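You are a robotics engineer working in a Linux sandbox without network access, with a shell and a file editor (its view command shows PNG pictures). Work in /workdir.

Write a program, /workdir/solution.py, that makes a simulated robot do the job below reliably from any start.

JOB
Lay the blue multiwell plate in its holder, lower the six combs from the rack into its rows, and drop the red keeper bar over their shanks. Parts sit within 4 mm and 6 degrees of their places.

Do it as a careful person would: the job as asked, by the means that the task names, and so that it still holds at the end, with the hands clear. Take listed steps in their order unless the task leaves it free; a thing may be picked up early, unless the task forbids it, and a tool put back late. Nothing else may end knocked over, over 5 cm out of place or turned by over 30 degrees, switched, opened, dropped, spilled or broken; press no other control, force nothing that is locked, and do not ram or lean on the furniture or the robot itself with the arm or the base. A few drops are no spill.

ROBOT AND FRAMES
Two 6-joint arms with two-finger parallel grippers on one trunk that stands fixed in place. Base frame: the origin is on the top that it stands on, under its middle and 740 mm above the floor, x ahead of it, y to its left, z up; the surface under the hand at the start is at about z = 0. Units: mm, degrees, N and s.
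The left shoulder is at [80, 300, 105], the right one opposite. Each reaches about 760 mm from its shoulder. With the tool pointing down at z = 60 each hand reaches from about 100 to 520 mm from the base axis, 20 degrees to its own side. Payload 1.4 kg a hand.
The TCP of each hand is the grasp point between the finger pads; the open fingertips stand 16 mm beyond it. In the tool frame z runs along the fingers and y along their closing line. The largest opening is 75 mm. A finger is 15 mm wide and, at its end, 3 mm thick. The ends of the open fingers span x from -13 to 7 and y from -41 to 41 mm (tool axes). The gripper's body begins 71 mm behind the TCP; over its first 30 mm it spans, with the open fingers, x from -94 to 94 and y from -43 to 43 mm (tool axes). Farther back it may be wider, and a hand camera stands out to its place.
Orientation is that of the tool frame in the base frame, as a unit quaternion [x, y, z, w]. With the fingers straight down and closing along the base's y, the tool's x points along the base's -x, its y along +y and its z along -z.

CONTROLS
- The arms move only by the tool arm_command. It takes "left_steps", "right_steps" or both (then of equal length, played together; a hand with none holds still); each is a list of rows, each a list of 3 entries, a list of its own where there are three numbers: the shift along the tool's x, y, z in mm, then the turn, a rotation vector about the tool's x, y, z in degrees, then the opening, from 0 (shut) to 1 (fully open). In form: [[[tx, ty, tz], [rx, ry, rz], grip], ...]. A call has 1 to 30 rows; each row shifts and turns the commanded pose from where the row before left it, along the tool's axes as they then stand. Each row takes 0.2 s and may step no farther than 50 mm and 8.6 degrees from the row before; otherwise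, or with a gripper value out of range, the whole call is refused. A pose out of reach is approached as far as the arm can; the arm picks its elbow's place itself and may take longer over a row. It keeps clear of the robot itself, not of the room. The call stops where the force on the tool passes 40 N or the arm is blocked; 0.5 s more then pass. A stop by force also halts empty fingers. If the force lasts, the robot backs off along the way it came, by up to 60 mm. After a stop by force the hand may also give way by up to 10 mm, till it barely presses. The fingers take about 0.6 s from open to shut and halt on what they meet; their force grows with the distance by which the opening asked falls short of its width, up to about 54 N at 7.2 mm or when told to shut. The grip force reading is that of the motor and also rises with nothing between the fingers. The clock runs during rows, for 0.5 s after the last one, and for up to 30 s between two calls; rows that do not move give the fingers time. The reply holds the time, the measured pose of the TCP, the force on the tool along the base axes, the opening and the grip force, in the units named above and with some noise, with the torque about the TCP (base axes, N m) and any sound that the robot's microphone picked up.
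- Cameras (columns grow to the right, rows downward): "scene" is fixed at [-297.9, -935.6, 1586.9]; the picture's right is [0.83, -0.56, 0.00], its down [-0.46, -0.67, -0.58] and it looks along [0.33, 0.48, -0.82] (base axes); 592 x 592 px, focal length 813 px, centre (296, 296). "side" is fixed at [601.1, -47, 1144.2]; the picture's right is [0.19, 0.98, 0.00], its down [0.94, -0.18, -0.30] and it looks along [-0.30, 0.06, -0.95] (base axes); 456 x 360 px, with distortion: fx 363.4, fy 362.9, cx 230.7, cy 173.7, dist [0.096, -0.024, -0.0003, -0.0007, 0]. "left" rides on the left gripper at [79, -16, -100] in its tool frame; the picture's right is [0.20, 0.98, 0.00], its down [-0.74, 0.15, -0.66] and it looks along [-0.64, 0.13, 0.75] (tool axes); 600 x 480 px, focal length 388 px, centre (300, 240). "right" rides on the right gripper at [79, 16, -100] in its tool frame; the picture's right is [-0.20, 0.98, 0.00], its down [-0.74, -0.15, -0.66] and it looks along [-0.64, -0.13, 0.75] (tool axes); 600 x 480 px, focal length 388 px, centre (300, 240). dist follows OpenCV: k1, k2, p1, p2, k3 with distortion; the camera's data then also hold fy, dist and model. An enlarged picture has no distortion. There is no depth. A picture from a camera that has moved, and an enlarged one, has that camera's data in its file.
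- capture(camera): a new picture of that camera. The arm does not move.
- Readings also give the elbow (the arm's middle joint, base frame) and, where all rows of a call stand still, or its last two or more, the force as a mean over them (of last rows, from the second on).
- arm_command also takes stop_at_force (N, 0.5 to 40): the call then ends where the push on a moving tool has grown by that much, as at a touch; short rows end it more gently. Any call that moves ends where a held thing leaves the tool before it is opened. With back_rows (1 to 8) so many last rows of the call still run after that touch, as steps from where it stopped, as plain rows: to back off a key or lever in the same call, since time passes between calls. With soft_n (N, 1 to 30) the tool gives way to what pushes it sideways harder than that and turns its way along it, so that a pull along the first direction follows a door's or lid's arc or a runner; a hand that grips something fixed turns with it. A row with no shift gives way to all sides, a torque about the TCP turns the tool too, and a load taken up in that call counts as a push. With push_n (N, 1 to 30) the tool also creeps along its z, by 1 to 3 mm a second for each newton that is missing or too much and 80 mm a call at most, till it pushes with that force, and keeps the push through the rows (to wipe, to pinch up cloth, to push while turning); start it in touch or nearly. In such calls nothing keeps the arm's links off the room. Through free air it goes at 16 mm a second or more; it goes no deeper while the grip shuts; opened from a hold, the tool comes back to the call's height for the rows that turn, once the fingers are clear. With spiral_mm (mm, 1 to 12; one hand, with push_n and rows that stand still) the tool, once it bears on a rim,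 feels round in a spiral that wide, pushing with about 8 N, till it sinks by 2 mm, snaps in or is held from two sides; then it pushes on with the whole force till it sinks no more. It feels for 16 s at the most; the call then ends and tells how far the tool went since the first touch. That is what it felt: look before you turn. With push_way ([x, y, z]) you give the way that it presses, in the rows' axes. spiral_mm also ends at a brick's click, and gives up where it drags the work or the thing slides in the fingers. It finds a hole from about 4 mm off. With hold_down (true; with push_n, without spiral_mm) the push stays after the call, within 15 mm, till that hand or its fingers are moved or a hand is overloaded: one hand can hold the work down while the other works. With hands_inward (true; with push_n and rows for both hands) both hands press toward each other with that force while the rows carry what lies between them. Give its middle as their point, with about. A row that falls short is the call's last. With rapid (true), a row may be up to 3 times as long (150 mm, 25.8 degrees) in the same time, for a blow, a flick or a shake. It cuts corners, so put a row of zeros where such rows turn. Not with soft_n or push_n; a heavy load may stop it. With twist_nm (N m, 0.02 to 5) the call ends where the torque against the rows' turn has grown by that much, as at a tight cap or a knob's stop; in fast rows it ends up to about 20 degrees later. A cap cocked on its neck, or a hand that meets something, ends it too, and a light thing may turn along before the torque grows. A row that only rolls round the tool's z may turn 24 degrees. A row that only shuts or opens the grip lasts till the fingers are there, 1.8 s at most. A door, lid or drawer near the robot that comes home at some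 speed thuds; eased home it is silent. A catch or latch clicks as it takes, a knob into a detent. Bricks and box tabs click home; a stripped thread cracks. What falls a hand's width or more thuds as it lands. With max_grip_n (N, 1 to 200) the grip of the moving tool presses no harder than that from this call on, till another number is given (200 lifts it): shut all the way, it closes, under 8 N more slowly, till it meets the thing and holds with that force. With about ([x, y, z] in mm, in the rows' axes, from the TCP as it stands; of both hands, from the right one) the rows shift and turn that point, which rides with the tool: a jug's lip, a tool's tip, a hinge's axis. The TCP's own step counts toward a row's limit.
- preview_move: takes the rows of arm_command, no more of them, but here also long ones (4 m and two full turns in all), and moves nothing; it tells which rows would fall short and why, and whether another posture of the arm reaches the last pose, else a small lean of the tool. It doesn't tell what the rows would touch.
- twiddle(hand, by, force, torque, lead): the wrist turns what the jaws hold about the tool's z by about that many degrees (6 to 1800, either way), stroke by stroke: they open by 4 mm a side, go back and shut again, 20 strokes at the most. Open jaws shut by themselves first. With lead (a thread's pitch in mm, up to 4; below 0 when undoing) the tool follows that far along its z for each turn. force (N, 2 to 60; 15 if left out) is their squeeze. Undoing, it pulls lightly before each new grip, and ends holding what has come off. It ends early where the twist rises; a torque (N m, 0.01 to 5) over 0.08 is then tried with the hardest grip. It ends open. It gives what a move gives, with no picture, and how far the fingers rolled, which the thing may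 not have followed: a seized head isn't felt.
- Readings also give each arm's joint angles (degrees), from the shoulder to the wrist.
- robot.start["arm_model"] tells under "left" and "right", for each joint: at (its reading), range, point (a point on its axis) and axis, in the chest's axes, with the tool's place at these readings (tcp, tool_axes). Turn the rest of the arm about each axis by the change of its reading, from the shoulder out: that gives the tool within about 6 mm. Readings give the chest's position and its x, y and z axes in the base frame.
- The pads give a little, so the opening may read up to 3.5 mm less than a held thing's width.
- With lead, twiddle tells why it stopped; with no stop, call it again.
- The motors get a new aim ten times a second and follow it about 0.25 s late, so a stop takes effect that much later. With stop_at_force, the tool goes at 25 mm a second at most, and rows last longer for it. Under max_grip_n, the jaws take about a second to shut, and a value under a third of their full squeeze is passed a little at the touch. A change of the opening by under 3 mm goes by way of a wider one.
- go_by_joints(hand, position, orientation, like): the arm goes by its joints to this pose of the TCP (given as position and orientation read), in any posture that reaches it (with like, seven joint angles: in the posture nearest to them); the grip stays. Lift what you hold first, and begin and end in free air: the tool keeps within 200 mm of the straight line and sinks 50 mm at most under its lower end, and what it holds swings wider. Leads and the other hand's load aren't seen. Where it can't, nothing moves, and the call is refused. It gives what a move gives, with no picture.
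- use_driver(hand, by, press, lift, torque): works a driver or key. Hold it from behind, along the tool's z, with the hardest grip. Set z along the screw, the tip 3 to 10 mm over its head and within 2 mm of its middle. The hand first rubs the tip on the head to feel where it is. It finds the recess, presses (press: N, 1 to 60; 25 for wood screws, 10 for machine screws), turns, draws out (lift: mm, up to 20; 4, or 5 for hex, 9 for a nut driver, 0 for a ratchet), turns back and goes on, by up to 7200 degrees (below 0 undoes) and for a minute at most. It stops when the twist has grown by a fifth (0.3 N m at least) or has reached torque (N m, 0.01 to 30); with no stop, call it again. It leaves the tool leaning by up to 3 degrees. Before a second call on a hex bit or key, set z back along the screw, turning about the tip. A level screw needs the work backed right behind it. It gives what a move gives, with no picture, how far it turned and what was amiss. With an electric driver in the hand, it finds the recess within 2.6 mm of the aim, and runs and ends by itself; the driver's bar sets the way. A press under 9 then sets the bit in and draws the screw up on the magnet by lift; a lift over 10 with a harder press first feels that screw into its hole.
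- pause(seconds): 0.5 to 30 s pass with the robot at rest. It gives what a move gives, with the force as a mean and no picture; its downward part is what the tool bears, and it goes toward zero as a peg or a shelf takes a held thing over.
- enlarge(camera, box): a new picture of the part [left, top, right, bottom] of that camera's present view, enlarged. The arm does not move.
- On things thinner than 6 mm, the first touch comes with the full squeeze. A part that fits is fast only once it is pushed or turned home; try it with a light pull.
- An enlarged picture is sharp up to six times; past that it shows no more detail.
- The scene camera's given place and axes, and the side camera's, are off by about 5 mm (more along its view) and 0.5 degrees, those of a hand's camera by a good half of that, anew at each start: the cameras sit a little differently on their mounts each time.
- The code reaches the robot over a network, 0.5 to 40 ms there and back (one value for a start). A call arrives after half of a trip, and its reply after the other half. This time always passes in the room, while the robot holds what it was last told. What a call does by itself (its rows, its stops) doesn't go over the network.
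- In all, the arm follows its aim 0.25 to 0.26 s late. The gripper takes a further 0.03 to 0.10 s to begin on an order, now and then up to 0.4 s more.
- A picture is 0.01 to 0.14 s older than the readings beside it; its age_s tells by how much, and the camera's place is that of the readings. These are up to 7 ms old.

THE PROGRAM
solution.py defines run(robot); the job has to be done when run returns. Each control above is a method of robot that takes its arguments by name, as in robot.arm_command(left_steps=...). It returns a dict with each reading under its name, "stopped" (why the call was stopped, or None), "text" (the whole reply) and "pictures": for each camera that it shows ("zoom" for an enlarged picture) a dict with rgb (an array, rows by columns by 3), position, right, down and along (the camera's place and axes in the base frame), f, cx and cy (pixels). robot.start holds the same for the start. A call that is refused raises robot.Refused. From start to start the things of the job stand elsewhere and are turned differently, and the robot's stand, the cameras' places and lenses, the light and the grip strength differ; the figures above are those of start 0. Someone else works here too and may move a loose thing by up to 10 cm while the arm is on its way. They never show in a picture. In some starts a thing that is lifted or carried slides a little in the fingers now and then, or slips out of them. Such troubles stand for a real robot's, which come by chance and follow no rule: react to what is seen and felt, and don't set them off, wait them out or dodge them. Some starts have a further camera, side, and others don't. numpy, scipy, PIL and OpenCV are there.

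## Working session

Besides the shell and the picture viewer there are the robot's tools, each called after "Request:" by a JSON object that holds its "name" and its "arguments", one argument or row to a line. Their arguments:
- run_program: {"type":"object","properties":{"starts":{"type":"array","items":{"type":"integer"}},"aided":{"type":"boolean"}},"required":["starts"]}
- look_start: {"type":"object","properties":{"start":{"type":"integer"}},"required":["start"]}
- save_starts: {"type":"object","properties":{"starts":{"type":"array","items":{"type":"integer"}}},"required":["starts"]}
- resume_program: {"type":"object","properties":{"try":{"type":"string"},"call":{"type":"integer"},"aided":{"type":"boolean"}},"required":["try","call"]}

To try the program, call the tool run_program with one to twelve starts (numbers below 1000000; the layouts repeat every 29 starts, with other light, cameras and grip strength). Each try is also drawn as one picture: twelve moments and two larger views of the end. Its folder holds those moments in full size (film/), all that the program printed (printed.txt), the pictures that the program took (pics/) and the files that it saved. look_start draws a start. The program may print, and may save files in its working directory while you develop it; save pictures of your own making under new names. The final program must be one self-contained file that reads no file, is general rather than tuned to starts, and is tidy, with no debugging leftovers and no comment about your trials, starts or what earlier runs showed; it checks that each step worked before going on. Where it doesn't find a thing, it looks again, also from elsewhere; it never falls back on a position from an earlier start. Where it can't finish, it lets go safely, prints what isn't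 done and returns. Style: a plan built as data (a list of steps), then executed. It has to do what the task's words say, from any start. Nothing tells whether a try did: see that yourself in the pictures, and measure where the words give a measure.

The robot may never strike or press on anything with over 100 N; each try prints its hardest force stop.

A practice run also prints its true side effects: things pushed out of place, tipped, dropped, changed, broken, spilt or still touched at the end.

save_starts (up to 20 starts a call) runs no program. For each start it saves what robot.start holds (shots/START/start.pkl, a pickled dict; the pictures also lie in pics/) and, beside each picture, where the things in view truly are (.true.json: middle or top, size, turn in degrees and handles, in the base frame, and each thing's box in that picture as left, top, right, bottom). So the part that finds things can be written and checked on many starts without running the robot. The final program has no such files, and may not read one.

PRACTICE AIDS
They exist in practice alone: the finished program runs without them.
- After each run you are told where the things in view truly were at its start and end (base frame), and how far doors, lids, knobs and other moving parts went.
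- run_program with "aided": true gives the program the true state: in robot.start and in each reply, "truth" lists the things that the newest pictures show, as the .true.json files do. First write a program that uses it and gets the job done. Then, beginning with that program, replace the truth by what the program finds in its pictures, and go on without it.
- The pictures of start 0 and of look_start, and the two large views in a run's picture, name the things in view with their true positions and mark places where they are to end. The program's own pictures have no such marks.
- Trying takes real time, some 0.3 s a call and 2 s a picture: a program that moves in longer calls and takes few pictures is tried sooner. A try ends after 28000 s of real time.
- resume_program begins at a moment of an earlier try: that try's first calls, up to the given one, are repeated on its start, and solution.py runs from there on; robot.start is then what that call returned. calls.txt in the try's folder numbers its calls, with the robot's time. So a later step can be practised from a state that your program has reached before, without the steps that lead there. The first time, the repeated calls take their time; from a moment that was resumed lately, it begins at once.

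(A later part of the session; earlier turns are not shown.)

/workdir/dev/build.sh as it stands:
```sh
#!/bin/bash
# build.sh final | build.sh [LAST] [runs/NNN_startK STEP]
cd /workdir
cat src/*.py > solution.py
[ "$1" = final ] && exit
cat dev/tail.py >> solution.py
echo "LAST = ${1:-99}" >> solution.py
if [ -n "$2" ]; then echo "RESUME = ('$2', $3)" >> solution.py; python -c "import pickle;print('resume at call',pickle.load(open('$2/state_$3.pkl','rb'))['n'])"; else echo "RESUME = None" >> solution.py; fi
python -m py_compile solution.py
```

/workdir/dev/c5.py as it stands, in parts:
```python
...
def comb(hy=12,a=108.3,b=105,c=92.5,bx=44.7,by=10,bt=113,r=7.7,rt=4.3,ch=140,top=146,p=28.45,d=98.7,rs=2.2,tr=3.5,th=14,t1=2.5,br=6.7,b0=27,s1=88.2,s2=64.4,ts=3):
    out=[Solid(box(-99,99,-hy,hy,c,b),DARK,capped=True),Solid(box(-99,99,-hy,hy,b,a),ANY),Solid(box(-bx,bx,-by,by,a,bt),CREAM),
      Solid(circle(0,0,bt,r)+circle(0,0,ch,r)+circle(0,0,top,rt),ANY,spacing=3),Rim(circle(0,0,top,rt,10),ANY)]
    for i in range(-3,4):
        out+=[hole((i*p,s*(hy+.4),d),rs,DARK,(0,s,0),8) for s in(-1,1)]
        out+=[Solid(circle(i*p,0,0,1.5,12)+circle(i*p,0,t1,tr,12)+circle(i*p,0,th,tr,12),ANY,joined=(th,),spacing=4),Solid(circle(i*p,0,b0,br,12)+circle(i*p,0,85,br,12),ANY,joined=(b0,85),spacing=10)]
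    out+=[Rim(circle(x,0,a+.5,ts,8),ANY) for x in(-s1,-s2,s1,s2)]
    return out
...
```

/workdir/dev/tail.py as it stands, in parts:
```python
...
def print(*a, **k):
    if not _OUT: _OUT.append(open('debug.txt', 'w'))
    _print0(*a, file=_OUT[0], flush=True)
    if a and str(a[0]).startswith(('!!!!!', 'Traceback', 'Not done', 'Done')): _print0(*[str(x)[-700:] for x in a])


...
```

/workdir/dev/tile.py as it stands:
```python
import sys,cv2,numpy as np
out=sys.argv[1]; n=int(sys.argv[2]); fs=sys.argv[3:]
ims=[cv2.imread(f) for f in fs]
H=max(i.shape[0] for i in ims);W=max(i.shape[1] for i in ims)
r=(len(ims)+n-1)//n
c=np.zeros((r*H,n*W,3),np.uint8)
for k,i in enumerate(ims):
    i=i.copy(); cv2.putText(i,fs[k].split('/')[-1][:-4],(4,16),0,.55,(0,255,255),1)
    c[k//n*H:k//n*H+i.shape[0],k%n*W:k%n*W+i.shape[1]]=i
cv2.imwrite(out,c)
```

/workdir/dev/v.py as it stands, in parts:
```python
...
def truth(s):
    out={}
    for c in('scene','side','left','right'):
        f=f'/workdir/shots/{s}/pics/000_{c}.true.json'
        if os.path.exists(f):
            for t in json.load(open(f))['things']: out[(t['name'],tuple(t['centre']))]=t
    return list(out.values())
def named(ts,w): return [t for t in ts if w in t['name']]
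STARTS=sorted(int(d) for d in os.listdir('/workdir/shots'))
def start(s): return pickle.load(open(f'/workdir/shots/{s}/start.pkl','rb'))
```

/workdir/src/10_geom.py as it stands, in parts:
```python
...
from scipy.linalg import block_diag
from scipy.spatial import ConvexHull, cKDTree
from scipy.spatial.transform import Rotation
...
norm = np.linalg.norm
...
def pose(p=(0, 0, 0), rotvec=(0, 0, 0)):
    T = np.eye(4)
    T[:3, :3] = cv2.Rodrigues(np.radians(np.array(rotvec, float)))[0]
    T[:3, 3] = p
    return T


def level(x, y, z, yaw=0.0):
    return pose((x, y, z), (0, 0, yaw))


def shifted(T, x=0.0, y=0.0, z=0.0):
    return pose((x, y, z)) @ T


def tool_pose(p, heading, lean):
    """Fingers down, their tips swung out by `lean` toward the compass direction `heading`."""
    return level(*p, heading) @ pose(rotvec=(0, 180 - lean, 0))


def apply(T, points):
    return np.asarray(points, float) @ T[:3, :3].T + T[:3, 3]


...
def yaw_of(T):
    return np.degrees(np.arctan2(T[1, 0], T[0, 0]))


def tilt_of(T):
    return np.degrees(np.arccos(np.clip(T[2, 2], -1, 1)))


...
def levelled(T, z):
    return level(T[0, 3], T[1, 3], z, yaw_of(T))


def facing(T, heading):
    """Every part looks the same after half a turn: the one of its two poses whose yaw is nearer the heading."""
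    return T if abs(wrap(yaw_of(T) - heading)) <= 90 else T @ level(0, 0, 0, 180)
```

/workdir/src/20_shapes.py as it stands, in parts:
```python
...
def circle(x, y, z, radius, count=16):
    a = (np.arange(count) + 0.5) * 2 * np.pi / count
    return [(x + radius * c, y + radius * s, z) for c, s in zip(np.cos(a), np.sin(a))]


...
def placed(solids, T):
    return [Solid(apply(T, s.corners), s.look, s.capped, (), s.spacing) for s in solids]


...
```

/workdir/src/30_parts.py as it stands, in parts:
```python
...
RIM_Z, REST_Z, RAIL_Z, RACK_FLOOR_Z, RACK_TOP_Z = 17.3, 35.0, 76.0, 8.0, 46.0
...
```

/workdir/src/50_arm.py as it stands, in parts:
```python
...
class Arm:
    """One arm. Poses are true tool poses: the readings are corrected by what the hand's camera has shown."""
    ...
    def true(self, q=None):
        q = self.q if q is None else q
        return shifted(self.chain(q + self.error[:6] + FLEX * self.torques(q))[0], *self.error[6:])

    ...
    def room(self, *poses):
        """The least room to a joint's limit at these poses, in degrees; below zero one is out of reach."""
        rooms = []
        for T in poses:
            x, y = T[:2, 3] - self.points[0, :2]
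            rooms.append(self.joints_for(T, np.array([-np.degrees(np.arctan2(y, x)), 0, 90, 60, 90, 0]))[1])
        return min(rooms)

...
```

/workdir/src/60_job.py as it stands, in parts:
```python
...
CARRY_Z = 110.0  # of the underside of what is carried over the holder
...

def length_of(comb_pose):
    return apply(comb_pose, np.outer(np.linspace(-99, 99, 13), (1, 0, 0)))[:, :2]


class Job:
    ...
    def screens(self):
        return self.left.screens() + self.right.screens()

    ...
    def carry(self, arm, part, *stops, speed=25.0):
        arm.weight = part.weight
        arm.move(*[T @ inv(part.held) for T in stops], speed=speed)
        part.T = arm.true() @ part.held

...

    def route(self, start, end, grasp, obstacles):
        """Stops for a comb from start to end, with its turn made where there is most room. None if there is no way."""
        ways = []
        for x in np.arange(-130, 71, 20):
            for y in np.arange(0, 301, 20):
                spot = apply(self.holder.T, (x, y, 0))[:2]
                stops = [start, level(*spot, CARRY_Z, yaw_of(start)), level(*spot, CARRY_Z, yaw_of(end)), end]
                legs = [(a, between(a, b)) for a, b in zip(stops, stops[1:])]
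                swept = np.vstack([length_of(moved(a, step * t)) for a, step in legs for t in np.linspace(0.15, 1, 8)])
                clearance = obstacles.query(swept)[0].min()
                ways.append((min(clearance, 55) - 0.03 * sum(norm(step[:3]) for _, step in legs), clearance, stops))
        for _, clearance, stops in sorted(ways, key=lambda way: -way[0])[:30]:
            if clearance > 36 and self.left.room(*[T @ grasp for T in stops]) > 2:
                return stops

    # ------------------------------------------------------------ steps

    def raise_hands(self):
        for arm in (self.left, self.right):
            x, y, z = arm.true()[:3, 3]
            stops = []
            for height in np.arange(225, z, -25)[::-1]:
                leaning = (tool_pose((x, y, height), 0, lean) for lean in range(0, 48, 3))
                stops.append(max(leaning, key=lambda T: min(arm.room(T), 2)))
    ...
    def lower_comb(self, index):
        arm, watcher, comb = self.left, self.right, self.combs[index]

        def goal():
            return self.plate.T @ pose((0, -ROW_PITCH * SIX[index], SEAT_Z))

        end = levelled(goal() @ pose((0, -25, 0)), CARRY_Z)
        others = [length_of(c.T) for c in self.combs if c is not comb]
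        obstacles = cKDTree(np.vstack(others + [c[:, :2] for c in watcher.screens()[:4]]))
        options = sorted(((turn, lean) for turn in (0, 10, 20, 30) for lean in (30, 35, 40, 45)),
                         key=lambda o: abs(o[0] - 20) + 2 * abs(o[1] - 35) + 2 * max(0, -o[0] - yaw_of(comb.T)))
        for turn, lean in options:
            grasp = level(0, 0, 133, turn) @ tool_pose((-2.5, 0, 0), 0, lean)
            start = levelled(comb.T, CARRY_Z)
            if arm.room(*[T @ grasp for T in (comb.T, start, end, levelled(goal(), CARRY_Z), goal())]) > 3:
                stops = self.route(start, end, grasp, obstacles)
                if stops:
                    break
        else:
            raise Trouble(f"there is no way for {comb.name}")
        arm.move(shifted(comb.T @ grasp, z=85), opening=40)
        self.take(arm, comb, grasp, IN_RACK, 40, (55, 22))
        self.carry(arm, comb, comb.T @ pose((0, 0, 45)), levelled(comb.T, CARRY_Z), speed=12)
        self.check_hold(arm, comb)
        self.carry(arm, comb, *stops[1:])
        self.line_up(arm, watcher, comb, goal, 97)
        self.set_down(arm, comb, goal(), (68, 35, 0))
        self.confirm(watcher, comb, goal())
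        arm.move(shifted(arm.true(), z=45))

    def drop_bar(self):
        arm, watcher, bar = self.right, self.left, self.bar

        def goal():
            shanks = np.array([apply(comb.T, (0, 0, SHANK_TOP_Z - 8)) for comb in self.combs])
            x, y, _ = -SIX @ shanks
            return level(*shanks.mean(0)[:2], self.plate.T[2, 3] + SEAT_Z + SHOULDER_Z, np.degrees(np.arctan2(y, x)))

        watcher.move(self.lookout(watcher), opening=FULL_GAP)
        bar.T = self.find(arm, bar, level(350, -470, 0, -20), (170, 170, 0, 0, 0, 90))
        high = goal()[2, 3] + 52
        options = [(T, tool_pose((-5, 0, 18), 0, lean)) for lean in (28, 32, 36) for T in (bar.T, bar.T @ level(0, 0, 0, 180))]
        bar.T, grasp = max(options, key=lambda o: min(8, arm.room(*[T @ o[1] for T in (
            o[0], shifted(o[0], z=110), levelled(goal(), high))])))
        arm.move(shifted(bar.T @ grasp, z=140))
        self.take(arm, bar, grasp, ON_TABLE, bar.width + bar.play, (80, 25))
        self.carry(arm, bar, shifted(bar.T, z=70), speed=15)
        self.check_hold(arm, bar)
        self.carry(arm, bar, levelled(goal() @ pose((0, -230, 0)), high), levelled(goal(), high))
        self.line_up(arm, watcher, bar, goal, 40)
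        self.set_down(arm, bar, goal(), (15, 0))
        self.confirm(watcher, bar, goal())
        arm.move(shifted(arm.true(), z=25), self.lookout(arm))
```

```bash
cd /workdir; python - <<'E'
p='src/60_job.py'; s=open(p).read()
def rep(a,b):
    global s
    assert s.count(a)==1,(a,s.count(a)); s=s.replace(a,b)
i=s.index("    def route("); j=s.index("    # ------------------------------------------------------------ steps")
s=s[:i]+'''    def route(self, comb, end, grasp):
        """Stops that take a comb round the other combs and the arms to the end pose. None if there is no way."""
        things = [length_of(flat(c.T)) for c in self.combs if c is not comb]
        things += [c[:, :2] for c in self.right.screens()[:4]]
        things.append(np.array(circle(*self.left.points[0], 70))[:, :2])
        obstacles = cKDTree(np.vstack(things))

        def clearance(spots):
            return obstacles.query(length_of(spots), distance_upper_bound=60)[0].min(-1).clip(0, 60)

        def lifted(spot):
            return level(*spot[:2], CARRY_Z, spot[2])

        ends = np.array([flat(comb.T), flat(end)])
        spots = np.random.default_rng(0).uniform(ends.min(0) - (30, 0, 45), ends.max(0) + (40, 20, 10), (400, 3))
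        spots = spots[clearance(spots) > 42][:200]
        spots = np.array([*ends, *[s for s in spots if self.left.room(lifted(s) @ grasp) > 6]])
        length = norm((spots[:, None] - spots) * (1, 1, 1.7), axis=2)
        a, b = np.nonzero(length < 170)
        gap = clearance(spots[a] + (spots[b] - spots[a]) * np.linspace(0.1, 1, 10)[:, None, None]).min(0)
        cost = np.zeros_like(length)
        cost[a, b] = (length[a, b] + 15) * (1 + ((60 - gap) / 15) ** 2) * (gap > 32)
        before, stops = dijkstra(cost, indices=0, return_predecessors=True)[1], [1]
        while before[stops[0]] > 0:
            stops.insert(0, before[stops[0]])
        return [lifted(s) for s in spots[stops]] if before[1] >= 0 else None

'''+s[j:]
rep('''def length_of(comb_pose):
    return apply(comb_pose, np.outer(np.linspace(-99, 99, 13), (1, 0, 0)))[:, :2]
''','''def flat(T):
    return np.array([T[0, 3], T[1, 3], yaw_of(T)])


def length_of(spots):
    """Points along combs that stand at these spots (x, y, yaw)."""
    yaw = np.radians(spots[..., None, 2:])
    return spots[..., None, :2] + np.linspace(-99, 99, 13)[:, None] * np.concatenate([np.cos(yaw), np.sin(yaw)], -1)
''')
rep('''        others = [length_of(c.T) for c in self.combs if c is not comb]
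        obstacles = cKDTree(np.vstack(others + [c[:, :2] for c in watcher.screens()[:4]]))
''','')
rep("stops = self.route(start, end, grasp, obstacles)","stops = self.route(comb, end, grasp)")
rep("self.carry(arm, comb, *stops[1:])","self.carry(arm, comb, *stops)")
open(p,'w').write(s)
p='src/10_geom.py'; s=open(p).read()
rep("from scipy.spatial import Conv","from scipy.sparse.csgraph import dijkstra\nfrom scipy.spatial import Conv")
open(p,'w').write(s)
E
cat > dev/dry.py <<'E'
"kinematic dry run with truth in place of perception"
from v import *
import sys
def world(s):
    ts=truth(s); g=lambda w:named(ts,w)[0]
    p=g('multiwell'); b=g('keeper'); r=g('six-row')
    c=g('tube case')['centre']
    return dict(plate=facing(level(*p['centre'][:2],REST_Z,p['yaw']),-90),bar=level(*b['centre'][:2],0,b['yaw']),rack=facing(level(*r['centre'][:2],0,r['yaw']),0),
                holder=level(c[0]-330,c[1]+425,RAIL_Z))
class Fake:
    def __init__(s,st): s.start=st
def send(self,commands,**k):
    self.command=commands[-1]; self.q=self.aim; self.rows=getattr(self,'rows',0)+len(commands)
    LOG.append((self.side,self.true()))
def grip(self,o): self.opening=o
Arm.send=send; Arm.grip=grip
def dry(s,W):
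    job=Job(Fake(start(s)))
    class V: T=np.eye(4)
    job.hand_view=lambda arm: V(); job.calibrate=lambda *a:None; job.register=lambda *a,**k:True
    job.find=lambda arm,body,guess,span,**k: facing(W[body.name.split()[-1]],yaw_of(guess))
    def measure(arm,watcher,part): part.T=arm.true()@part.held
    job.measure=measure; job.check_hold=lambda *a:None; job.confirm=lambda w,p,g:job.placed.append(p)
    take0=job.take
    def take(arm,part,*a,**k): arm.gap=part.width-1; take0(arm,part,*a,**k)
    job.take=take
    route0=job.route; info=[]
    def route(comb,end,grasp):
        r=route0(comb,end,grasp); info.append((comb.name[-1],len(r) if r else None,round(yaw_of(grasp@pose(rotvec=(0,180,0)))),round(180-tilt_of(grasp)))); return r
    job.route=route
    steps=[job.raise_hands,job.survey,job.lay_plate]+[lambda i=i:job.lower_comb(i) for i in range(6)]+[job.drop_bar]
    for i,st in enumerate(steps):
        try: st()
        except Trouble as e: return f'step {i}: {e}',info
    return 'ok',info
if __name__=='__main__':
    from multiprocessing import Pool
    def one(s):
        global LOG; LOG=[]
        W=world(s); t=time.time(); r=dry(s,W)
        return f"{s} H{flat(W['holder']).round()[:2]} R{flat(W['rack']).round()} {r[0]} {' '.join(f'{a}:{b}/{c}/{d}' for a,b,c,d in r[1])} {time.time()-t:.0f}s"
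    with Pool(4) as p:
        for l in p.map(one,STARTS): print(l)
E
nproc; cd dev; OMP_NUM_THREADS=1 OPENBLAS_NUM_THREADS=1 python dry.py
```

```text
2
0 H[308. -22.] R[422. 291.   2.] step 4: there is no way for comb 2 1:2/20/35 2:None/20/35 2:None/10/35 2:None/20/30 2:None/20/40 2:None/30/35 2:None/0/35 2:None/10/40 2:None/20/45 2:None/30/30 2:None/30/40 2:None/0/40 2:None/10/45 2:None/30/45 2:None/0/45 11s
1 H[308. -22.] R[380. 305.  -9.] ok 1:2/20/35 2:None/20/35 2:None/10/35 2:None/20/30 2:None/20/40 2:5/30/35 3:5/20/35 4:4/20/35 5:6/20/35 6:6/20/35 11s
2 H[308. -22.] R[379. 286. -25.] ok 1:2/30/35 2:5/30/35 3:5/30/35 4:4/30/35 5:5/30/35 6:5/30/35 10s
3 H[258. -72.] R[300. 242.   5.] step 4: there is no way for comb 2 1:2/10/35 2:None/20/35 2:None/10/35 2:None/20/40 2:None/0/35 2:None/10/30 2:None/10/40 2:None/20/45 2:None/0/40 2:None/10/45 2:None/0/45 7s
4 H[308. -22.] R[292. 327.  12.] ok 1:2/20/35 2:5/20/35 3:5/20/35 4:5/20/35 5:5/20/35 6:5/20/35 8s
5 H[308. -22.] R[371. 269. -15.] step 4: there is no way for comb 2 1:2/20/35 2:None/20/35 2:None/20/30 2:None/20/40 2:None/30/35 2:None/10/35 2:None/20/45 2:None/30/30 2:None/30/40 2:None/10/40 2:None/30/45 2:None/10/45 2:None/0/35 2:None/0/40 2:None/0/45 7s
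6 H[258. -72.] R[342. 233. -16.] step 4: there is no way for comb 2 1:2/20/35 2:None/20/35 2:None/20/30 2:None/20/40 2:None/30/35 2:None/20/45 2:None/30/30 2:None/30/40 2:None/10/35 2:None/30/45 2:None/10/30 2:None/10/40 2:None/10/45 2:None/0/35 2:None/0/40 2:None/0/45 8s
7 H[258. -72.] R[339. 235.  16.] step 4: there is no way for comb 2 1:3/10/35 2:None/10/35 2:None/0/35 2:None/10/30 2:None/10/40 2:None/20/45 2:None/0/40 2:None/10/45 2:None/0/45 6s
8 H[308. -22.] R[399. 289.   0.] step 4: there is no way for comb 2 1:2/20/35 2:None/20/35 2:None/10/35 2:None/20/30 2:None/20/40 2:None/30/35 2:None/0/35 2:None/10/40 2:None/20/45 2:None/30/30 2:None/30/40 2:None/0/40 2:None/10/45 2:None/30/45 2:None/0/45 9s
10 H[258. -72.] R[282. 273. -22.] step 9: the right hand can't reach a pose on its way 1:2/20/35 2:4/20/35 3:4/20/35 4:4/20/35 5:5/20/35 6:5/20/35 9s
11 H[308. -22.] R[374. 260.   4.] step 4: there is no way for comb 2 1:2/20/35 2:None/20/35 2:None/10/35 2:None/20/30 2:None/20/40 2:None/30/35 2:None/0/35 2:None/10/40 2:None/20/45 2:None/30/40 2:None/0/40 2:None/10/45 2:None/30/45 2:None/0/45 6s
12 H[308. -72.] R[414. 259.   7.] ok 1:2/20/40 2:5/20/35 3:5/20/35 4:4/20/35 5:4/20/35 6:5/20/35 10s
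13 H[308. -72.] R[377. 263. -25.] ok 1:2/30/40 2:5/30/35 3:4/30/35 4:4/30/35 5:4/30/35 6:5/30/35 10s
15 H[308. -22.] R[354. 330. -21.] ok 1:2/20/35 2:5/20/35 3:4/20/35 4:4/20/35 5:4/20/35 6:5/20/35 8s
16 H[258. -72.] R[272. 291. -16.] step 9: the right hand can't reach a pose on its way 1:3/20/35 2:4/20/35 3:4/20/35 4:4/20/35 5:5/20/35 6:5/20/35 9s
17 H[258. -72.] R[290. 287. -19.] step 9: the right hand can't reach a pose on its way 1:2/20/35 2:4/20/35 3:4/20/35 4:4/20/35 5:5/20/35 6:5/20/35 6s
18 H[258. -72.] R[365. 212.   4.] step 4: there is no way for comb 2 1:2/10/35 2:None/20/35 2:None/10/35 2:None/20/40 2:None/0/35 2:None/10/30 2:None/10/40 2:None/20/45 2:None/0/40 2:None/10/45 2:None/30/45 2:None/0/45 5s
19 H[308. -72.] R[314. 291.  28.] step 4: there is no way for comb 2 1:3/10/40 2:None/10/35 2:None/10/40 2:None/0/40 2:None/10/45 2:None/0/45 3s
```

```bash
cd /workdir; python - <<'E'
p='src/60_job.py'; s=open(p).read()
def rep(a,b):
    global s
    assert s.count(a)==1,(a,s.count(a)); s=s.replace(a,b)
rep('''        spots = np.random.default_rng(0).uniform(ends.min(0) - (30, 0, 45), ends.max(0) + (40, 20, 10), (400, 3))
        spots = spots[clearance(spots) > 42][:200]
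''','''        low = min(ends[0, 0], self.holder.T[0, 3] - 120), ends[1, 1], -135
        spots = np.random.default_rng(0).uniform(low, ends.max(0) + 10, (3000, 3))
        spots = spots[clearance(spots) > 42][:300]
''')
rep("length < 170","length < 150")
open(p,'w').write(s)
E
cd dev; sed -i 's/Pool(4)/Pool(2)/' dry.py; OMP_NUM_THREADS=1 OPENBLAS_NUM_THREADS=1 python dry.py | cut -c1-200
```

```text
0 H[308. -22.] R[422. 291.   2.] ok 1:3/20/35 2:6/20/35 3:5/20/35 4:5/20/35 5:6/20/35 6:5/20/35 8s
1 H[308. -22.] R[380. 305.  -9.] ok 1:2/20/35 2:5/20/35 3:4/20/35 4:5/20/35 5:5/20/35 6:6/20/35 8s
2 H[308. -22.] R[379. 286. -25.] ok 1:2/30/35 2:4/30/35 3:4/30/35 4:4/30/35 5:5/30/35 6:5/30/35 9s
3 H[258. -72.] R[300. 242.   5.] step 9: the right hand can't reach a pose on its way 1:2/10/35 2:5/20/35 3:5/20/35 4:5/20/35 5:5/20/35 6:6/20/35 8s
4 H[308. -22.] R[292. 327.  12.] ok 1:3/20/35 2:4/20/35 3:5/20/35 4:5/20/35 5:5/20/35 6:5/20/35 7s
5 H[308. -22.] R[371. 269. -15.] ok 1:2/20/35 2:4/20/35 3:5/20/35 4:5/20/35 5:5/20/35 6:5/20/35 8s
6 H[258. -72.] R[342. 233. -16.] step 9: the right hand can't reach a pose on its way 1:2/20/35 2:4/20/35 3:5/20/35 4:5/20/35 5:5/20/35 6:6/20/35 8s
7 H[258. -72.] R[339. 235.  16.] step 9: the right hand can't reach a pose on its way 1:3/10/35 2:5/10/35 3:5/20/35 4:6/20/35 5:5/20/35 6:6/20/35 7s
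8 H[308. -22.] R[399. 289.   0.] ok 1:3/20/35 2:5/20/35 3:5/20/35 4:5/20/35 5:6/20/35 6:5/20/35 7s
10 H[258. -72.] R[282. 273. -22.] step 9: the right hand can't reach a pose on its way 1:2/20/35 2:3/20/35 3:5/20/35 4:4/20/35 5:5/20/35 6:6/20/35 8s
11 H[308. -22.] R[374. 260.   4.] ok 1:2/20/35 2:5/20/35 3:5/20/35 4:5/20/35 5:6/20/35 6:6/20/35 8s
12 H[308. -72.] R[414. 259.   7.] ok 1:3/20/40 2:5/20/35 3:5/20/35 4:5/20/35 5:5/20/35 6:6/20/35 7s
13 H[308. -72.] R[377. 263. -25.] ok 1:2/30/40 2:4/30/35 3:4/30/35 4:4/30/35 5:5/30/35 6:5/30/35 9s
15 H[308. -22.] R[354. 330. -21.] ok 1:2/20/35 2:4/20/35 3:5/20/35 4:5/20/35 5:5/20/35 6:6/20/35 8s
16 H[258. -72.] R[272. 291. -16.] step 9: the right hand can't reach a pose on its way 1:3/20/35 2:4/20/35 3:5/20/35 4:5/20/35 5:5/20/35 6:5/20/35 8s
17 H[258. -72.] R[290. 287. -19.] step 9: the right hand can't reach a pose on its way 1:3/20/35 2:4/20/35 3:5/20/35 4:5/20/35 5:5/20/35 6:6/20/35 8s
18 H[258. -72.] R[365. 212.   4.] step 9: the right hand can't reach a pose on its way 1:2/10/35 2:5/20/35 3:7/20/35 4:5/20/35 5:6/20/35 6:6/20/35 7s
19 H[308. -72.] R[314. 291.  28.] ok 1:3/10/40 2:4/10/35 3:4/10/35 4:5/20/35 5:5/20/35 6:6/20/35 7s
```

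```bash
cd /workdir; python - <<'E'
p='src/60_job.py'; s=open(p).read()
def rep(a,b):
    global s
    assert s.count(a)==1,(a,s.count(a)); s=s.replace(a,b)
rep('''        high = goal()[2, 3] + 52
''','''        stops = [goal() @ pose((60, -170, 52)), goal() @ pose((0, 0, 52))]
''')
rep('''            o[0], shifted(o[0], z=110), levelled(goal(), high))])))''','''            o[0], shifted(o[0], z=110), *stops)])))''')
rep("self.carry(arm, bar, shifted(bar.T, z=70), speed=15)","self.carry(arm, bar, shifted(bar.T, z=100), speed=15)")
rep("self.carry(arm, bar, levelled(goal() @ pose((0, -230, 0)), high), levelled(goal(), high))","self.carry(arm, bar, *stops)")
open(p,'w').write(s)
E
cd dev; OMP_NUM_THREADS=1 OPENBLAS_NUM_THREADS=1 python dry.py | cut -c1-100 | grep -v ' ok '; cd ..; dev/build.sh 99 runs/010_start1 8
```

```text
3 H[258. -72.] R[300. 242.   5.] step 9: the right hand can't reach a pose on its way 1:2/10/35 2:5/
6 H[258. -72.] R[342. 233. -16.] step 9: the right hand can't reach a pose on its way 1:2/20/35 2:4/
7 H[258. -72.] R[339. 235.  16.] step 9: the right hand can't reach a pose on its way 1:3/10/35 2:5/
10 H[258. -72.] R[282. 273. -22.] step 9: the right hand can't reach a pose on its way 1:2/20/35 2:3
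16 H[258. -72.] R[272. 291. -16.] step 9: the right hand can't reach a pose on its way 1:3/20/35 2:4
17 H[258. -72.] R[290. 287. -19.] step 9: the right hand can't reach a pose on its way 1:3/20/35 2:4
18 H[258. -72.] R[365. 212.   4.] step 9: the right hand can't reach a pose on its way 1:2/10/35 2:5
resume at call 196
```

```bash
cd /workdir/dev; cat > t2.py <<'E'
from dry import *
import dry as D, traceback
D.LOG=[]
mv=Arm.move
def move(self,*stops,**k):
    try: mv(self,*stops,**k)
    except Trouble:
        print(self.side,'from',flat(self.true()),self.true()[2,3],[(T[:3,3],self.room(T)) for T in stops],self.aim); raise
Arm.move=move
for s in(3,16):
    W=world(s); print(flat(W['bar'])); print(dry(s,W)[0])
job=Job(Fake(start(3)))
for z in(150,190,210):
  for lean in(20,24,28,32,36,40):
    print(z,lean,[round(job.right.room(tool_pose((x,y,z),0,lean))) for x,y in((253,-72),(303,-22),(253,-22),(303,-72),(318,-242),(368,-192))])
E
python t2.py
```

```text
[ 332. -527.  -35.]
right from [ 118.01 -232.01 -133.  ] 210.00040755847726 [(array([ 327.9 , -524.13,  158.  ]), np.float64(34.65804125973309))] [ 57.15 -57.05 115.85  83.64  96.23   8.03]
step 9: the right hand can't reach a pose on its way
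[ 228. -549. -156.]
right from [ 118. -232. -133.] 210.00001293577589 [(array([ 223.43, -551.03,  158.  ]), np.float64(5.35016227433232))] [ 58.12 -57.04 115.83  83.75  96.81   8.8 ]
step 9: the right hand can't reach a pose on its way
150 20 [19, 17, 16, 20, 25, 25]
150 24 [21, 20, 19, 24, 29, 30]
150 28 [24, 24, 21, 27, 33, 35]
150 32 [26, 27, 24, 31, 37, 39]
150 36 [29, 31, 26, 34, 41, 44]
150 40 [31, 34, 29, 38, 45, 49]
190 20 [10, 7, 7, 11, 16, 16]
190 24 [12, 10, 9, 14, 20, 21]
190 28 [15, 14, 12, 18, 24, 25]
190 32 [17, 18, 14, 21, 28, 30]
190 36 [20, 21, 17, 25, 32, 35]
190 40 [22, 25, 19, 28, 36, 40]
210 20 [5, 1, 1, 6, 12, 11]
210 24 [7, 5, 4, 9, 16, 16]
210 28 [10, 9, 7, 13, 20, 21]
210 32 [13, 13, 10, 17, 24, 26]
210 36 [15, 16, 12, 20, 28, 30]
210 40 [18, 20, 15, 24, 32, 35]
```

Request:
{"name": "resume_program", "arguments": {
  "try": "runs/010_start1",
  "call": 196,
  "aided": true
}}

```text
start 1: the program ran to its end; ended at 346 s after 67 calls; force stops 0; side effects: load keeper is still touched; picture: runs/011_start1/film.png
truly, at the start (base frame, mm): blue multiwell plate middle [405.0, -284.0, 44.0], turned -77.0 degrees; slim pipette comb middle [365.0, 203.0, 81.0], turned -9.0 degrees; slim pipette comb middle [371.0, 244.0, 81.0], turned -9.0 degrees; slim pipette comb middle [377.0, 283.0, 81.0], turned -9.0 degrees; slim pipette comb middle [384.0, 327.0, 81.0], turned -9.0 degrees; slim pipette comb middle [390.0, 369.0, 81.0], turned -9.0 degrees; slim pipette comb middle [396.0, 411.0, 81.0], turned -9.0 degrees; keeper bar middle [449.0, -497.0, 7.0], turned -165.0 degrees; rest block middle [405.0, -284.0, 17.0], turned -77.0 degrees; six-row rack middle [380.0, 305.0, 23.0], turned -9.0 degrees; tube case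 middle [638.0, -447.0, 43.0], turned -89.0 degrees; leaflet middle [630.0, -83.0, 142.0], turned -89.0 degrees; plate case middle [638.0, 403.0, 43.0], turned -91.0 degrees
truly, at the end (base frame, mm): blue multiwell plate middle [308.0, -23.0, 86.0], turned -90.0 degrees; slim pipette comb middle [385.0, -24.0, 79.0], turned -90.0 degrees; slim pipette comb middle [354.0, -24.0, 79.0], turned -90.0 degrees; slim pipette comb middle [324.0, -23.0, 79.0], turned -90.0 degrees; slim pipette comb middle [294.0, -23.0, 79.0], turned -90.0 degrees; slim pipette comb middle [263.0, -24.0, 79.0], turned -90.0 degrees; slim pipette comb middle [233.0, -24.0, 79.0], turned -90.0 degrees; keeper bar middle [314.0, -23.0, 159.0], turned -92.0 degrees; rest block middle [405.0, -284.0, 17.0], turned -77.0 degrees; leaflet middle [630.0, -83.0, 142.0], turned -89.0 degrees; six-row rack middle [380.0, 305.0, 23.0], turned -9.0 degrees
!!!!! Trouble in step 9 at call 263: the keeper bar stands on something
```

```bash
cd /workdir; awk '/step 9/,0' runs/011_start1/debug.txt | cut -c1-200 | grep -v '      comb\|      plate'; ls runs/011_start1/o_2[3-6]*
```

```text
===== step 9 drop the keeper bar over the shanks (after call 228)
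229 t=306.5 l at [178.5 131.7 224.4] miss [-1.2 -3.5 -1.6 -0.4  0.  -0.9] gap 75.0 F [0.9, -0.8, -0.3]  
   seek keeper bar in 230_zoom: 140/0.80 [455.9 -505.2 3.8 | -2.8 -0.5 -75.4] off [105.9 -35.2   3.8  -2.3   1.9 -55.4] 0.6s
231 t=311.6 r at [ 456.4 -497.4  159.8] miss [-0.1  2.6  1.8  0.2 -0.3  0.8] gap 75.0 F [1.2, 0.3, -0.7]  
232 t=312.7 r at [ 457.9 -500.3   95.8] miss [ 1.4 -0.3 -2.2  0.   0.4  0. ] gap 52.1 F [2.0, -0.8, -0.3]  
   seek keeper bar in 233_right: 72/0.66 [445.7 -513.8 -3.8 | -1.0 -1.7 -75.3] off [-12.1  -9.   -3.8  -1.9   0.5   0.1] 0.4s
   fit 233_right: keeper bar 73/0.67 | cam [-10.7  -0.3  -1.9  -0.4  -0.4   0.4]
      keeper bar [449.2 -505.4 -0.0 | -0.0 -0.0 -75.1] truth off [ 0.2 -8.4 -0. ] yaw -0.1 tilt 0
      right error [-0.3 -0.2  0.3  0.1  1.4 -0.5  3.5  2.9]
234 t=314.8 r at [ 447.6 -500.2   45. ] miss [-0.3  0.4  2.1  0.6 -0.1  0.1] gap 52.1 F [0.6, -0.2, 1.0]  
   seek keeper bar in 235_right: 86/0.64 [448.8 -504.0 1.3 | -0.8 0.1 -75.2] off [-0.4  1.3  1.4 -0.1  0.8 -0.1] 0.3s
   fit 235_right: keeper bar 86/0.64 | cam [ 1.9  0.9 -0.3 -0.2  0.7 -0.2]
      keeper bar [449.5 -504.7 -0.0 | -0.0 -0.0 -75.4] truth off [ 0.5 -7.7 -0. ] yaw -0.4 tilt 0
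      right error [-0.3 -0.   0.5 -0.3  1.6 -0.4  3.6  2.9]
236 t=316.1 r at [ 447.3 -499.9   43.6] miss [-1.  -0.   0.6  0.3  0.2  0.3] gap 52.1 F [-1.6, 0.2, -0.3]  
237 t=317.6 r at [ 448.4 -499.8   23.5] miss [ 0.1  0.   5.5  0.1 -0.2  0.3] gap 52.1 F [0.3, 0.2, 0.1]  
238 t=318.6 r at [ 448.5 -499.9   18.8] miss [ 0.2 -0.1  0.9 -0.1 -0.1 -0.1] gap 52.1 F [0.0, 0.1, 0.4]  
239 t=320.1 r at [ 448.  -500.2   18.1] miss [-0.3 -0.4  0.2 -0.1 -0.1 -0.1] gap 31.6 F [-1.6, 0.9, -0.1]  
240 t=322.3 r at [ 448.1 -499.6  112.4] miss [ 0.2  0.6 -5.8  0.3  0.8 -0. ] gap 31.6 F [0.1, 0.2, -1.7]  
   fit 241_right: keeper bar 60/0.52 | cam 
      keeper bar [448.9 -503.1 93.4 | -0.9 0.3 -75.1] truth off [ 1.  -5.2 -1.6] yaw -0.1 tilt 1
242 t=327.3 r at [313.7 -29.8 189.1] miss [-2.9 -2.5 -1.5 -0.3  0.4  0.2] gap 31.6 F [-0.8, -3.6, -2.8]  
   fit 243_left: holder 158/0.68, plate 79/0.79, comb 1 75/0.60, comb 2 98/0.62, comb 3 107/0.65, comb 4 115/0.68, comb 5 103/0.71, comb 6 281/0.88 | cam [-0.6  0.6 -3.3  0.1  0.6  0. ]
      left error [ 0.8 -0.2  0.6 -3.7  0.3 -2.2 -1.4 -2.9]
   seek keeper bar in 243_left: 68/0.65 [317.1 -27.1 172.2 | 0.3 -0.0 -2.6] off [ 1.1  2.7  2.2  0.6 -0.4 -2.2] 0.2s
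   fit 244_right: holder 15/0.36, plate 0/0.00, comb 1 48/0.48, comb 2 46/0.45, comb 3 29/0.29, comb 4 12/0.20, comb 5 3/0.21, comb 6 0/0.00, keeper bar 57/0.50 | cam [-0.5  2.2 -0.6 -1.9 -0.   0. ]
   fit 243_left: holder 200/0.86, plate 85/0.83, comb 1 75/0.60, comb 2 99/0.62, comb 3 98/0.63, comb 4 118/0.69, comb 5 111/0.76, comb 6 289/0.90, keeper bar 67/0.65 | cam [-0.2 -1.7  1.3  0.2  0.2  
   fit 244_right: holder 28/0.68, plate 0/0.00, comb 1 44/0.44, comb 2 56/0.56, comb 3 54/0.56, comb 4 4/0.07, comb 5 5/0.33, comb 6 0/0.00, keeper bar 57/0.49 | cam [ 0.4 -5.1 -1.2  0.4 -0.1  0.7]
      keeper bar [319.5 -30.4 171.0 | -0.4 -0.0 -1.9] truth off [ 9.5 -2.4 -0. ] yaw -1.9 tilt 1
      right error [-0.2  0.1 -0.   0.9  3.1  1.   2.9  7.2]
245 t=329.8 r at [312.7 -29.5 175.8] miss [-1.5 -1.9 -3.  -0.8  0.7 -0.6] gap 31.6 F [1.6, 0.7, -0.6]  
246 t=330.8 r at [313.6 -27.8 179. ] miss [-0.6 -0.2  0.2 -0.1  0.   0.2] gap 31.6 F [0.7, 0.4, -0.8]  
   fit 247_left: holder 198/0.85, plate 86/0.84, comb 1 54/0.57, comb 2 78/0.61, comb 3 84/0.64, comb 4 103/0.69, comb 5 107/0.78, comb 6 287/0.92 | cam [-0.1 -1.7  1.4  0.2  0.2  0.2]
      left error [ 0.8  0.   0.2 -3.2  0.3 -2.  -1.2 -4.4]
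   seek keeper bar in 247_left: 74/0.67 [321.7 -29.9 159.6 | -0.4 0.2 -0.4] off [ 3.3 -1.9 -0.1 -0.3  0.2 -0.3] 0.2s
   fit 248_right: holder 28/0.72, plate 0/0.00, comb 1 36/0.38, comb 2 74/0.69, comb 3 65/0.61, comb 4 42/0.50, comb 5 4/0.31, comb 6 0/0.00, keeper bar 22/0.19 | cam [-1.9 -1.8 -1.3  0.  -0.5  1.2]
   fit 247_left: holder 199/0.86, plate 86/0.84, comb 1 54/0.59, comb 2 78/0.60, comb 3 90/0.68, comb 4 110/0.70, comb 5 109/0.77, comb 6 296/0.93, keeper bar 70/0.65 | cam [-0.  -0.2  0.3  0.   0.   
   fit 248_right: holder 35/0.95, plate 0/0.00, comb 1 54/0.56, comb 2 78/0.73, comb 3 84/0.79, comb 4 44/0.54, comb 5 5/0.38, comb 6 0/0.00, keeper bar 56/0.49 | cam [ 0.3 -3.5 -0.6  0.4 -0.2  0.6]
      keeper bar [319.1 -30.8 159.2 | -0.4 -0.6 1.4] truth off [10.1 -4.8 -0.8] yaw -0.6 tilt 1
      right error [-0.2 -0.   0.6 -0.6  3.  -0.5  3.   2.7]
249 t=333.2 r at [315.4 -28.5 180.4] miss [-1.1 -0.5  1.8  0.1 -0.2  0.5] gap 31.6 F [-1.1, -2.7, -4.8]  
250 t=334.1 r at [316.  -28.8 179.7] miss [-0.5 -0.8  1.1 -0.  -0.2  0.4] gap 31.6 F [-0.1, -0.2, -0.9]  
251 t=335.1 r at [316.5 -27.7 177.5] miss [-0.   0.3 -1.1 -0.2  0.2  0.2] gap 31.6 F [-1.3, -1.9, -2.3]  
   fit 252_left: holder 197/0.85, plate 87/0.85, comb 1 57/0.67, comb 2 77/0.64, comb 3 81/0.65, comb 4 97/0.67, comb 5 101/0.75, comb 6 286/0.93 | cam [-0.1 -0.2  0.3  0.1  0.   0. ]
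      left error [ 0.8  0.1  0.1 -3.1  0.4 -2.  -1.2 -4.7]
   seek keeper bar in 252_left: 77/0.69 [317.0 -23.8 160.4 | 1.0 0.8 -1.5] off [-1.9  3.9  2.   1.2  0.6 -1.4] 0.2s
   fit 253_right: holder 14/0.34, plate 0/0.00, comb 1 33/0.34, comb 2 53/0.49, comb 3 54/0.50, comb 4 18/0.20, comb 5 9/0.45, comb 6 0/0.00, keeper bar 55/0.48 | cam [-0.5  1.8 -0.  -1.4  0.1 -0.1]
   fit 252_left: holder 199/0.86, plate 87/0.85, comb 1 58/0.66, comb 2 78/0.63, comb 3 80/0.64, comb 4 97/0.67, comb 5 103/0.77, comb 6 286/0.92, keeper bar 77/0.68 | cam [ 0.1 -0.   0.2  0.   0.  -0
   fit 253_right: holder 24/0.62, plate 0/0.00, comb 1 57/0.58, comb 2 65/0.61, comb 3 59/0.55, comb 4 18/0.20, comb 5 5/0.29, comb 6 0/0.00, keeper bar 57/0.48 | cam [-0.1 -4.  -1.8  0.4 -0.4  0.4]
      keeper bar [319.7 -26.6 159.2 | 0.2 0.7 -1.3] truth off [10.7 -3.6  0.2] yaw -1.3 tilt 0
      right error [-0.1 -0.   0.3  0.4  3.   0.7  2.3  5.4]
254 t=337.6 r at [313.7 -25.3 177. ] miss [ 0.1  2.6 -1.9  0.2  0.5 -0.5] gap 31.6 F [1.9, 2.2, 0.2]  
255 t=338.5 r at [313.5 -27.5 177.4] miss [-0.1  0.4 -1.5  0.   0.3 -0. ] gap 31.6 F [0.9, 0.5, -0.9]  
   fit 256_left: holder 197/0.85, plate 86/0.84, comb 1 59/0.69, comb 2 80/0.67, comb 3 81/0.66, comb 4 99/0.69, comb 5 100/0.77, comb 6 290/0.94 | cam [-0.  -0.   0.1  0.   0.  -0. ]
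      left error [ 0.8  0.1  0.  -3.1  0.4 -2.  -1.2 -4.8]
   seek keeper bar in 256_left: 75/0.69 [308.4 -19.1 162.1 | 2.0 0.4 -0.9] off [-10.3   8.5   4.1   2.    0.1  -0.6] 0.2s
   fit 257_right: holder 2/0.05, plate 0/0.00, comb 1 19/0.19, comb 2 20/0.18, comb 3 22/0.20, comb 4 17/0.15, comb 5 1/0.02, comb 6 0/0.00, keeper bar 53/0.45 | cam [ 0.8  0.1  0.1 -0.1  0.1 -0. ]
   fit 256_left: holder 197/0.85, plate 86/0.85, comb 1 63/0.70, comb 2 76/0.63, comb 3 79/0.64, comb 4 99/0.69, comb 5 98/0.75, comb 6 290/0.94, keeper bar 75/0.69 | cam [ 0.  -0.   0.1  0.   0.  -0.
   fit 257_right: holder 1/0.02, plate 0/0.00, comb 1 17/0.17, comb 2 23/0.21, comb 3 19/0.17, comb 4 17/0.15, comb 5 2/0.05, comb 6 0/0.00, keeper bar 53/0.45 | cam [ 0.3 -0.7 -0.   0.2  0.   0. ]
      keeper bar [308.7 -19.5 162.0 | 1.9 0.5 -0.9] truth off [-0.2  5.3  4. ] yaw -1.9 tilt 1
      right error [ 0.5 -0.5 -0.   0.3  2.   2.5 -2.3  6.6]
258 t=341.0 r at [312.6 -28.1 179.7] miss [-1.7 -0.2  0.9  0.3  0.1 -0.1] gap 31.6 F [-1.2, -0.5, -0.9]  
259 t=341.9 r at [312.6 -28.2 179.9] miss [-1.7 -0.3  1.1 -0.  -0.1  0.2] gap 31.6 F [-0.3, -0.6, -2.5]  
260 t=342.9 r at [314.6 -27.9 179.8] miss [ 0.2 -0.   1.   0.2 -0.3  0.2] gap 31.6 F [-0.6, 0.4, -0.5]  
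   fit 261_left: holder 202/0.87, plate 82/0.81, comb 1 59/0.60, comb 2 79/0.60, comb 3 90/0.68, comb 4 117/0.76, comb 5 106/0.76, comb 6 287/0.92 | cam [ 0.   0.1  0.1  0.  -0.  -0. ]
      left error [ 0.8  0.1  0.  -3.1  0.4 -2.  -1.2 -4.7]
   seek keeper bar in 261_left: 72/0.63 [336.3 -45.4 153.4 | -4.3 -2.0 4.4] off [ 17.  -17.5  -7.2  -4.4  -1.9   4.3] 0.2s
   fit 262_right: holder 0/0.00, plate 0/0.00, comb 1 17/0.20, comb 2 19/0.20, comb 3 17/0.17, comb 4 13/0.19, comb 5 1/0.05, comb 6 0/0.00, keeper bar 56/0.48 | cam [ 0.4 -0.3  0.2  0.4  0.  -0. ]
   fit 261_left: holder 201/0.87, plate 82/0.81, comb 1 61/0.60, comb 2 81/0.60, comb 3 95/0.69, comb 4 118/0.75, comb 5 113/0.77, comb 6 295/0.93, keeper bar 70/0.61 | cam [-0.1 -0.  -0.  -0.  -0.   
   fit 262_right: holder 0/0.00, plate 0/0.00, comb 1 19/0.22, comb 2 19/0.20, comb 3 18/0.18, comb 4 11/0.16, comb 5 2/0.10, comb 6 0/0.00, keeper bar 56/0.48 | cam [-0.3 -0.  -0.3 -0.  -0.1  0. ]
      keeper bar [336.6 -45.4 153.4 | -4.2 -2.1 4.4] truth off [ 17.3 -13.   -3.6] yaw 2.4 tilt 3
      right error [ 0.1 -0.1  1.8 -2.4  4.4 -3.8  2.6 -2.7]
263 t=345.9 r at [322.7 -33.  166.2] miss [ 8.3 -5.1 12.3 -0.1 -2.3  0.2] gap 31.6 F [2.9, 0.4, 6.1]  
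!!!!! Trouble in step 9 at call 263: the keeper bar stands on something
runs/011_start1/o_230_zoom_sk.jpg
runs/011_start1/o_233_right.jpg
runs/011_start1/o_233_right_sk.jpg
runs/011_start1/o_235_right.jpg
runs/011_start1/o_235_right_sk.jpg
runs/011_start1/o_241_right.jpg
runs/011_start1/o_243_left.jpg
runs/011_start1/o_243_left_sk.jpg
runs/011_start1/o_244_right.jpg
runs/011_start1/o_247_left.jpg
runs/011_start1/o_247_left_sk.jpg
runs/011_start1/o_248_right.jpg
runs/011_start1/o_252_left.jpg
runs/011_start1/o_252_left_sk.jpg
runs/011_start1/o_253_right.jpg
runs/011_start1/o_256_left.jpg
runs/011_start1/o_256_left_sk.jpg
runs/011_start1/o_257_right.jpg
runs/011_start1/o_261_left.jpg
runs/011_start1/o_261_left_sk.jpg
runs/011_start1/o_262_right.jpg
```

```bash
cd /workdir/runs/011_start1; python ../../dev/tile.py ../../v/a.png 2 o_235_right.jpg o_241_right.jpg o_247_left.jpg o_248_right.jpg
```

```text
(no output)
```

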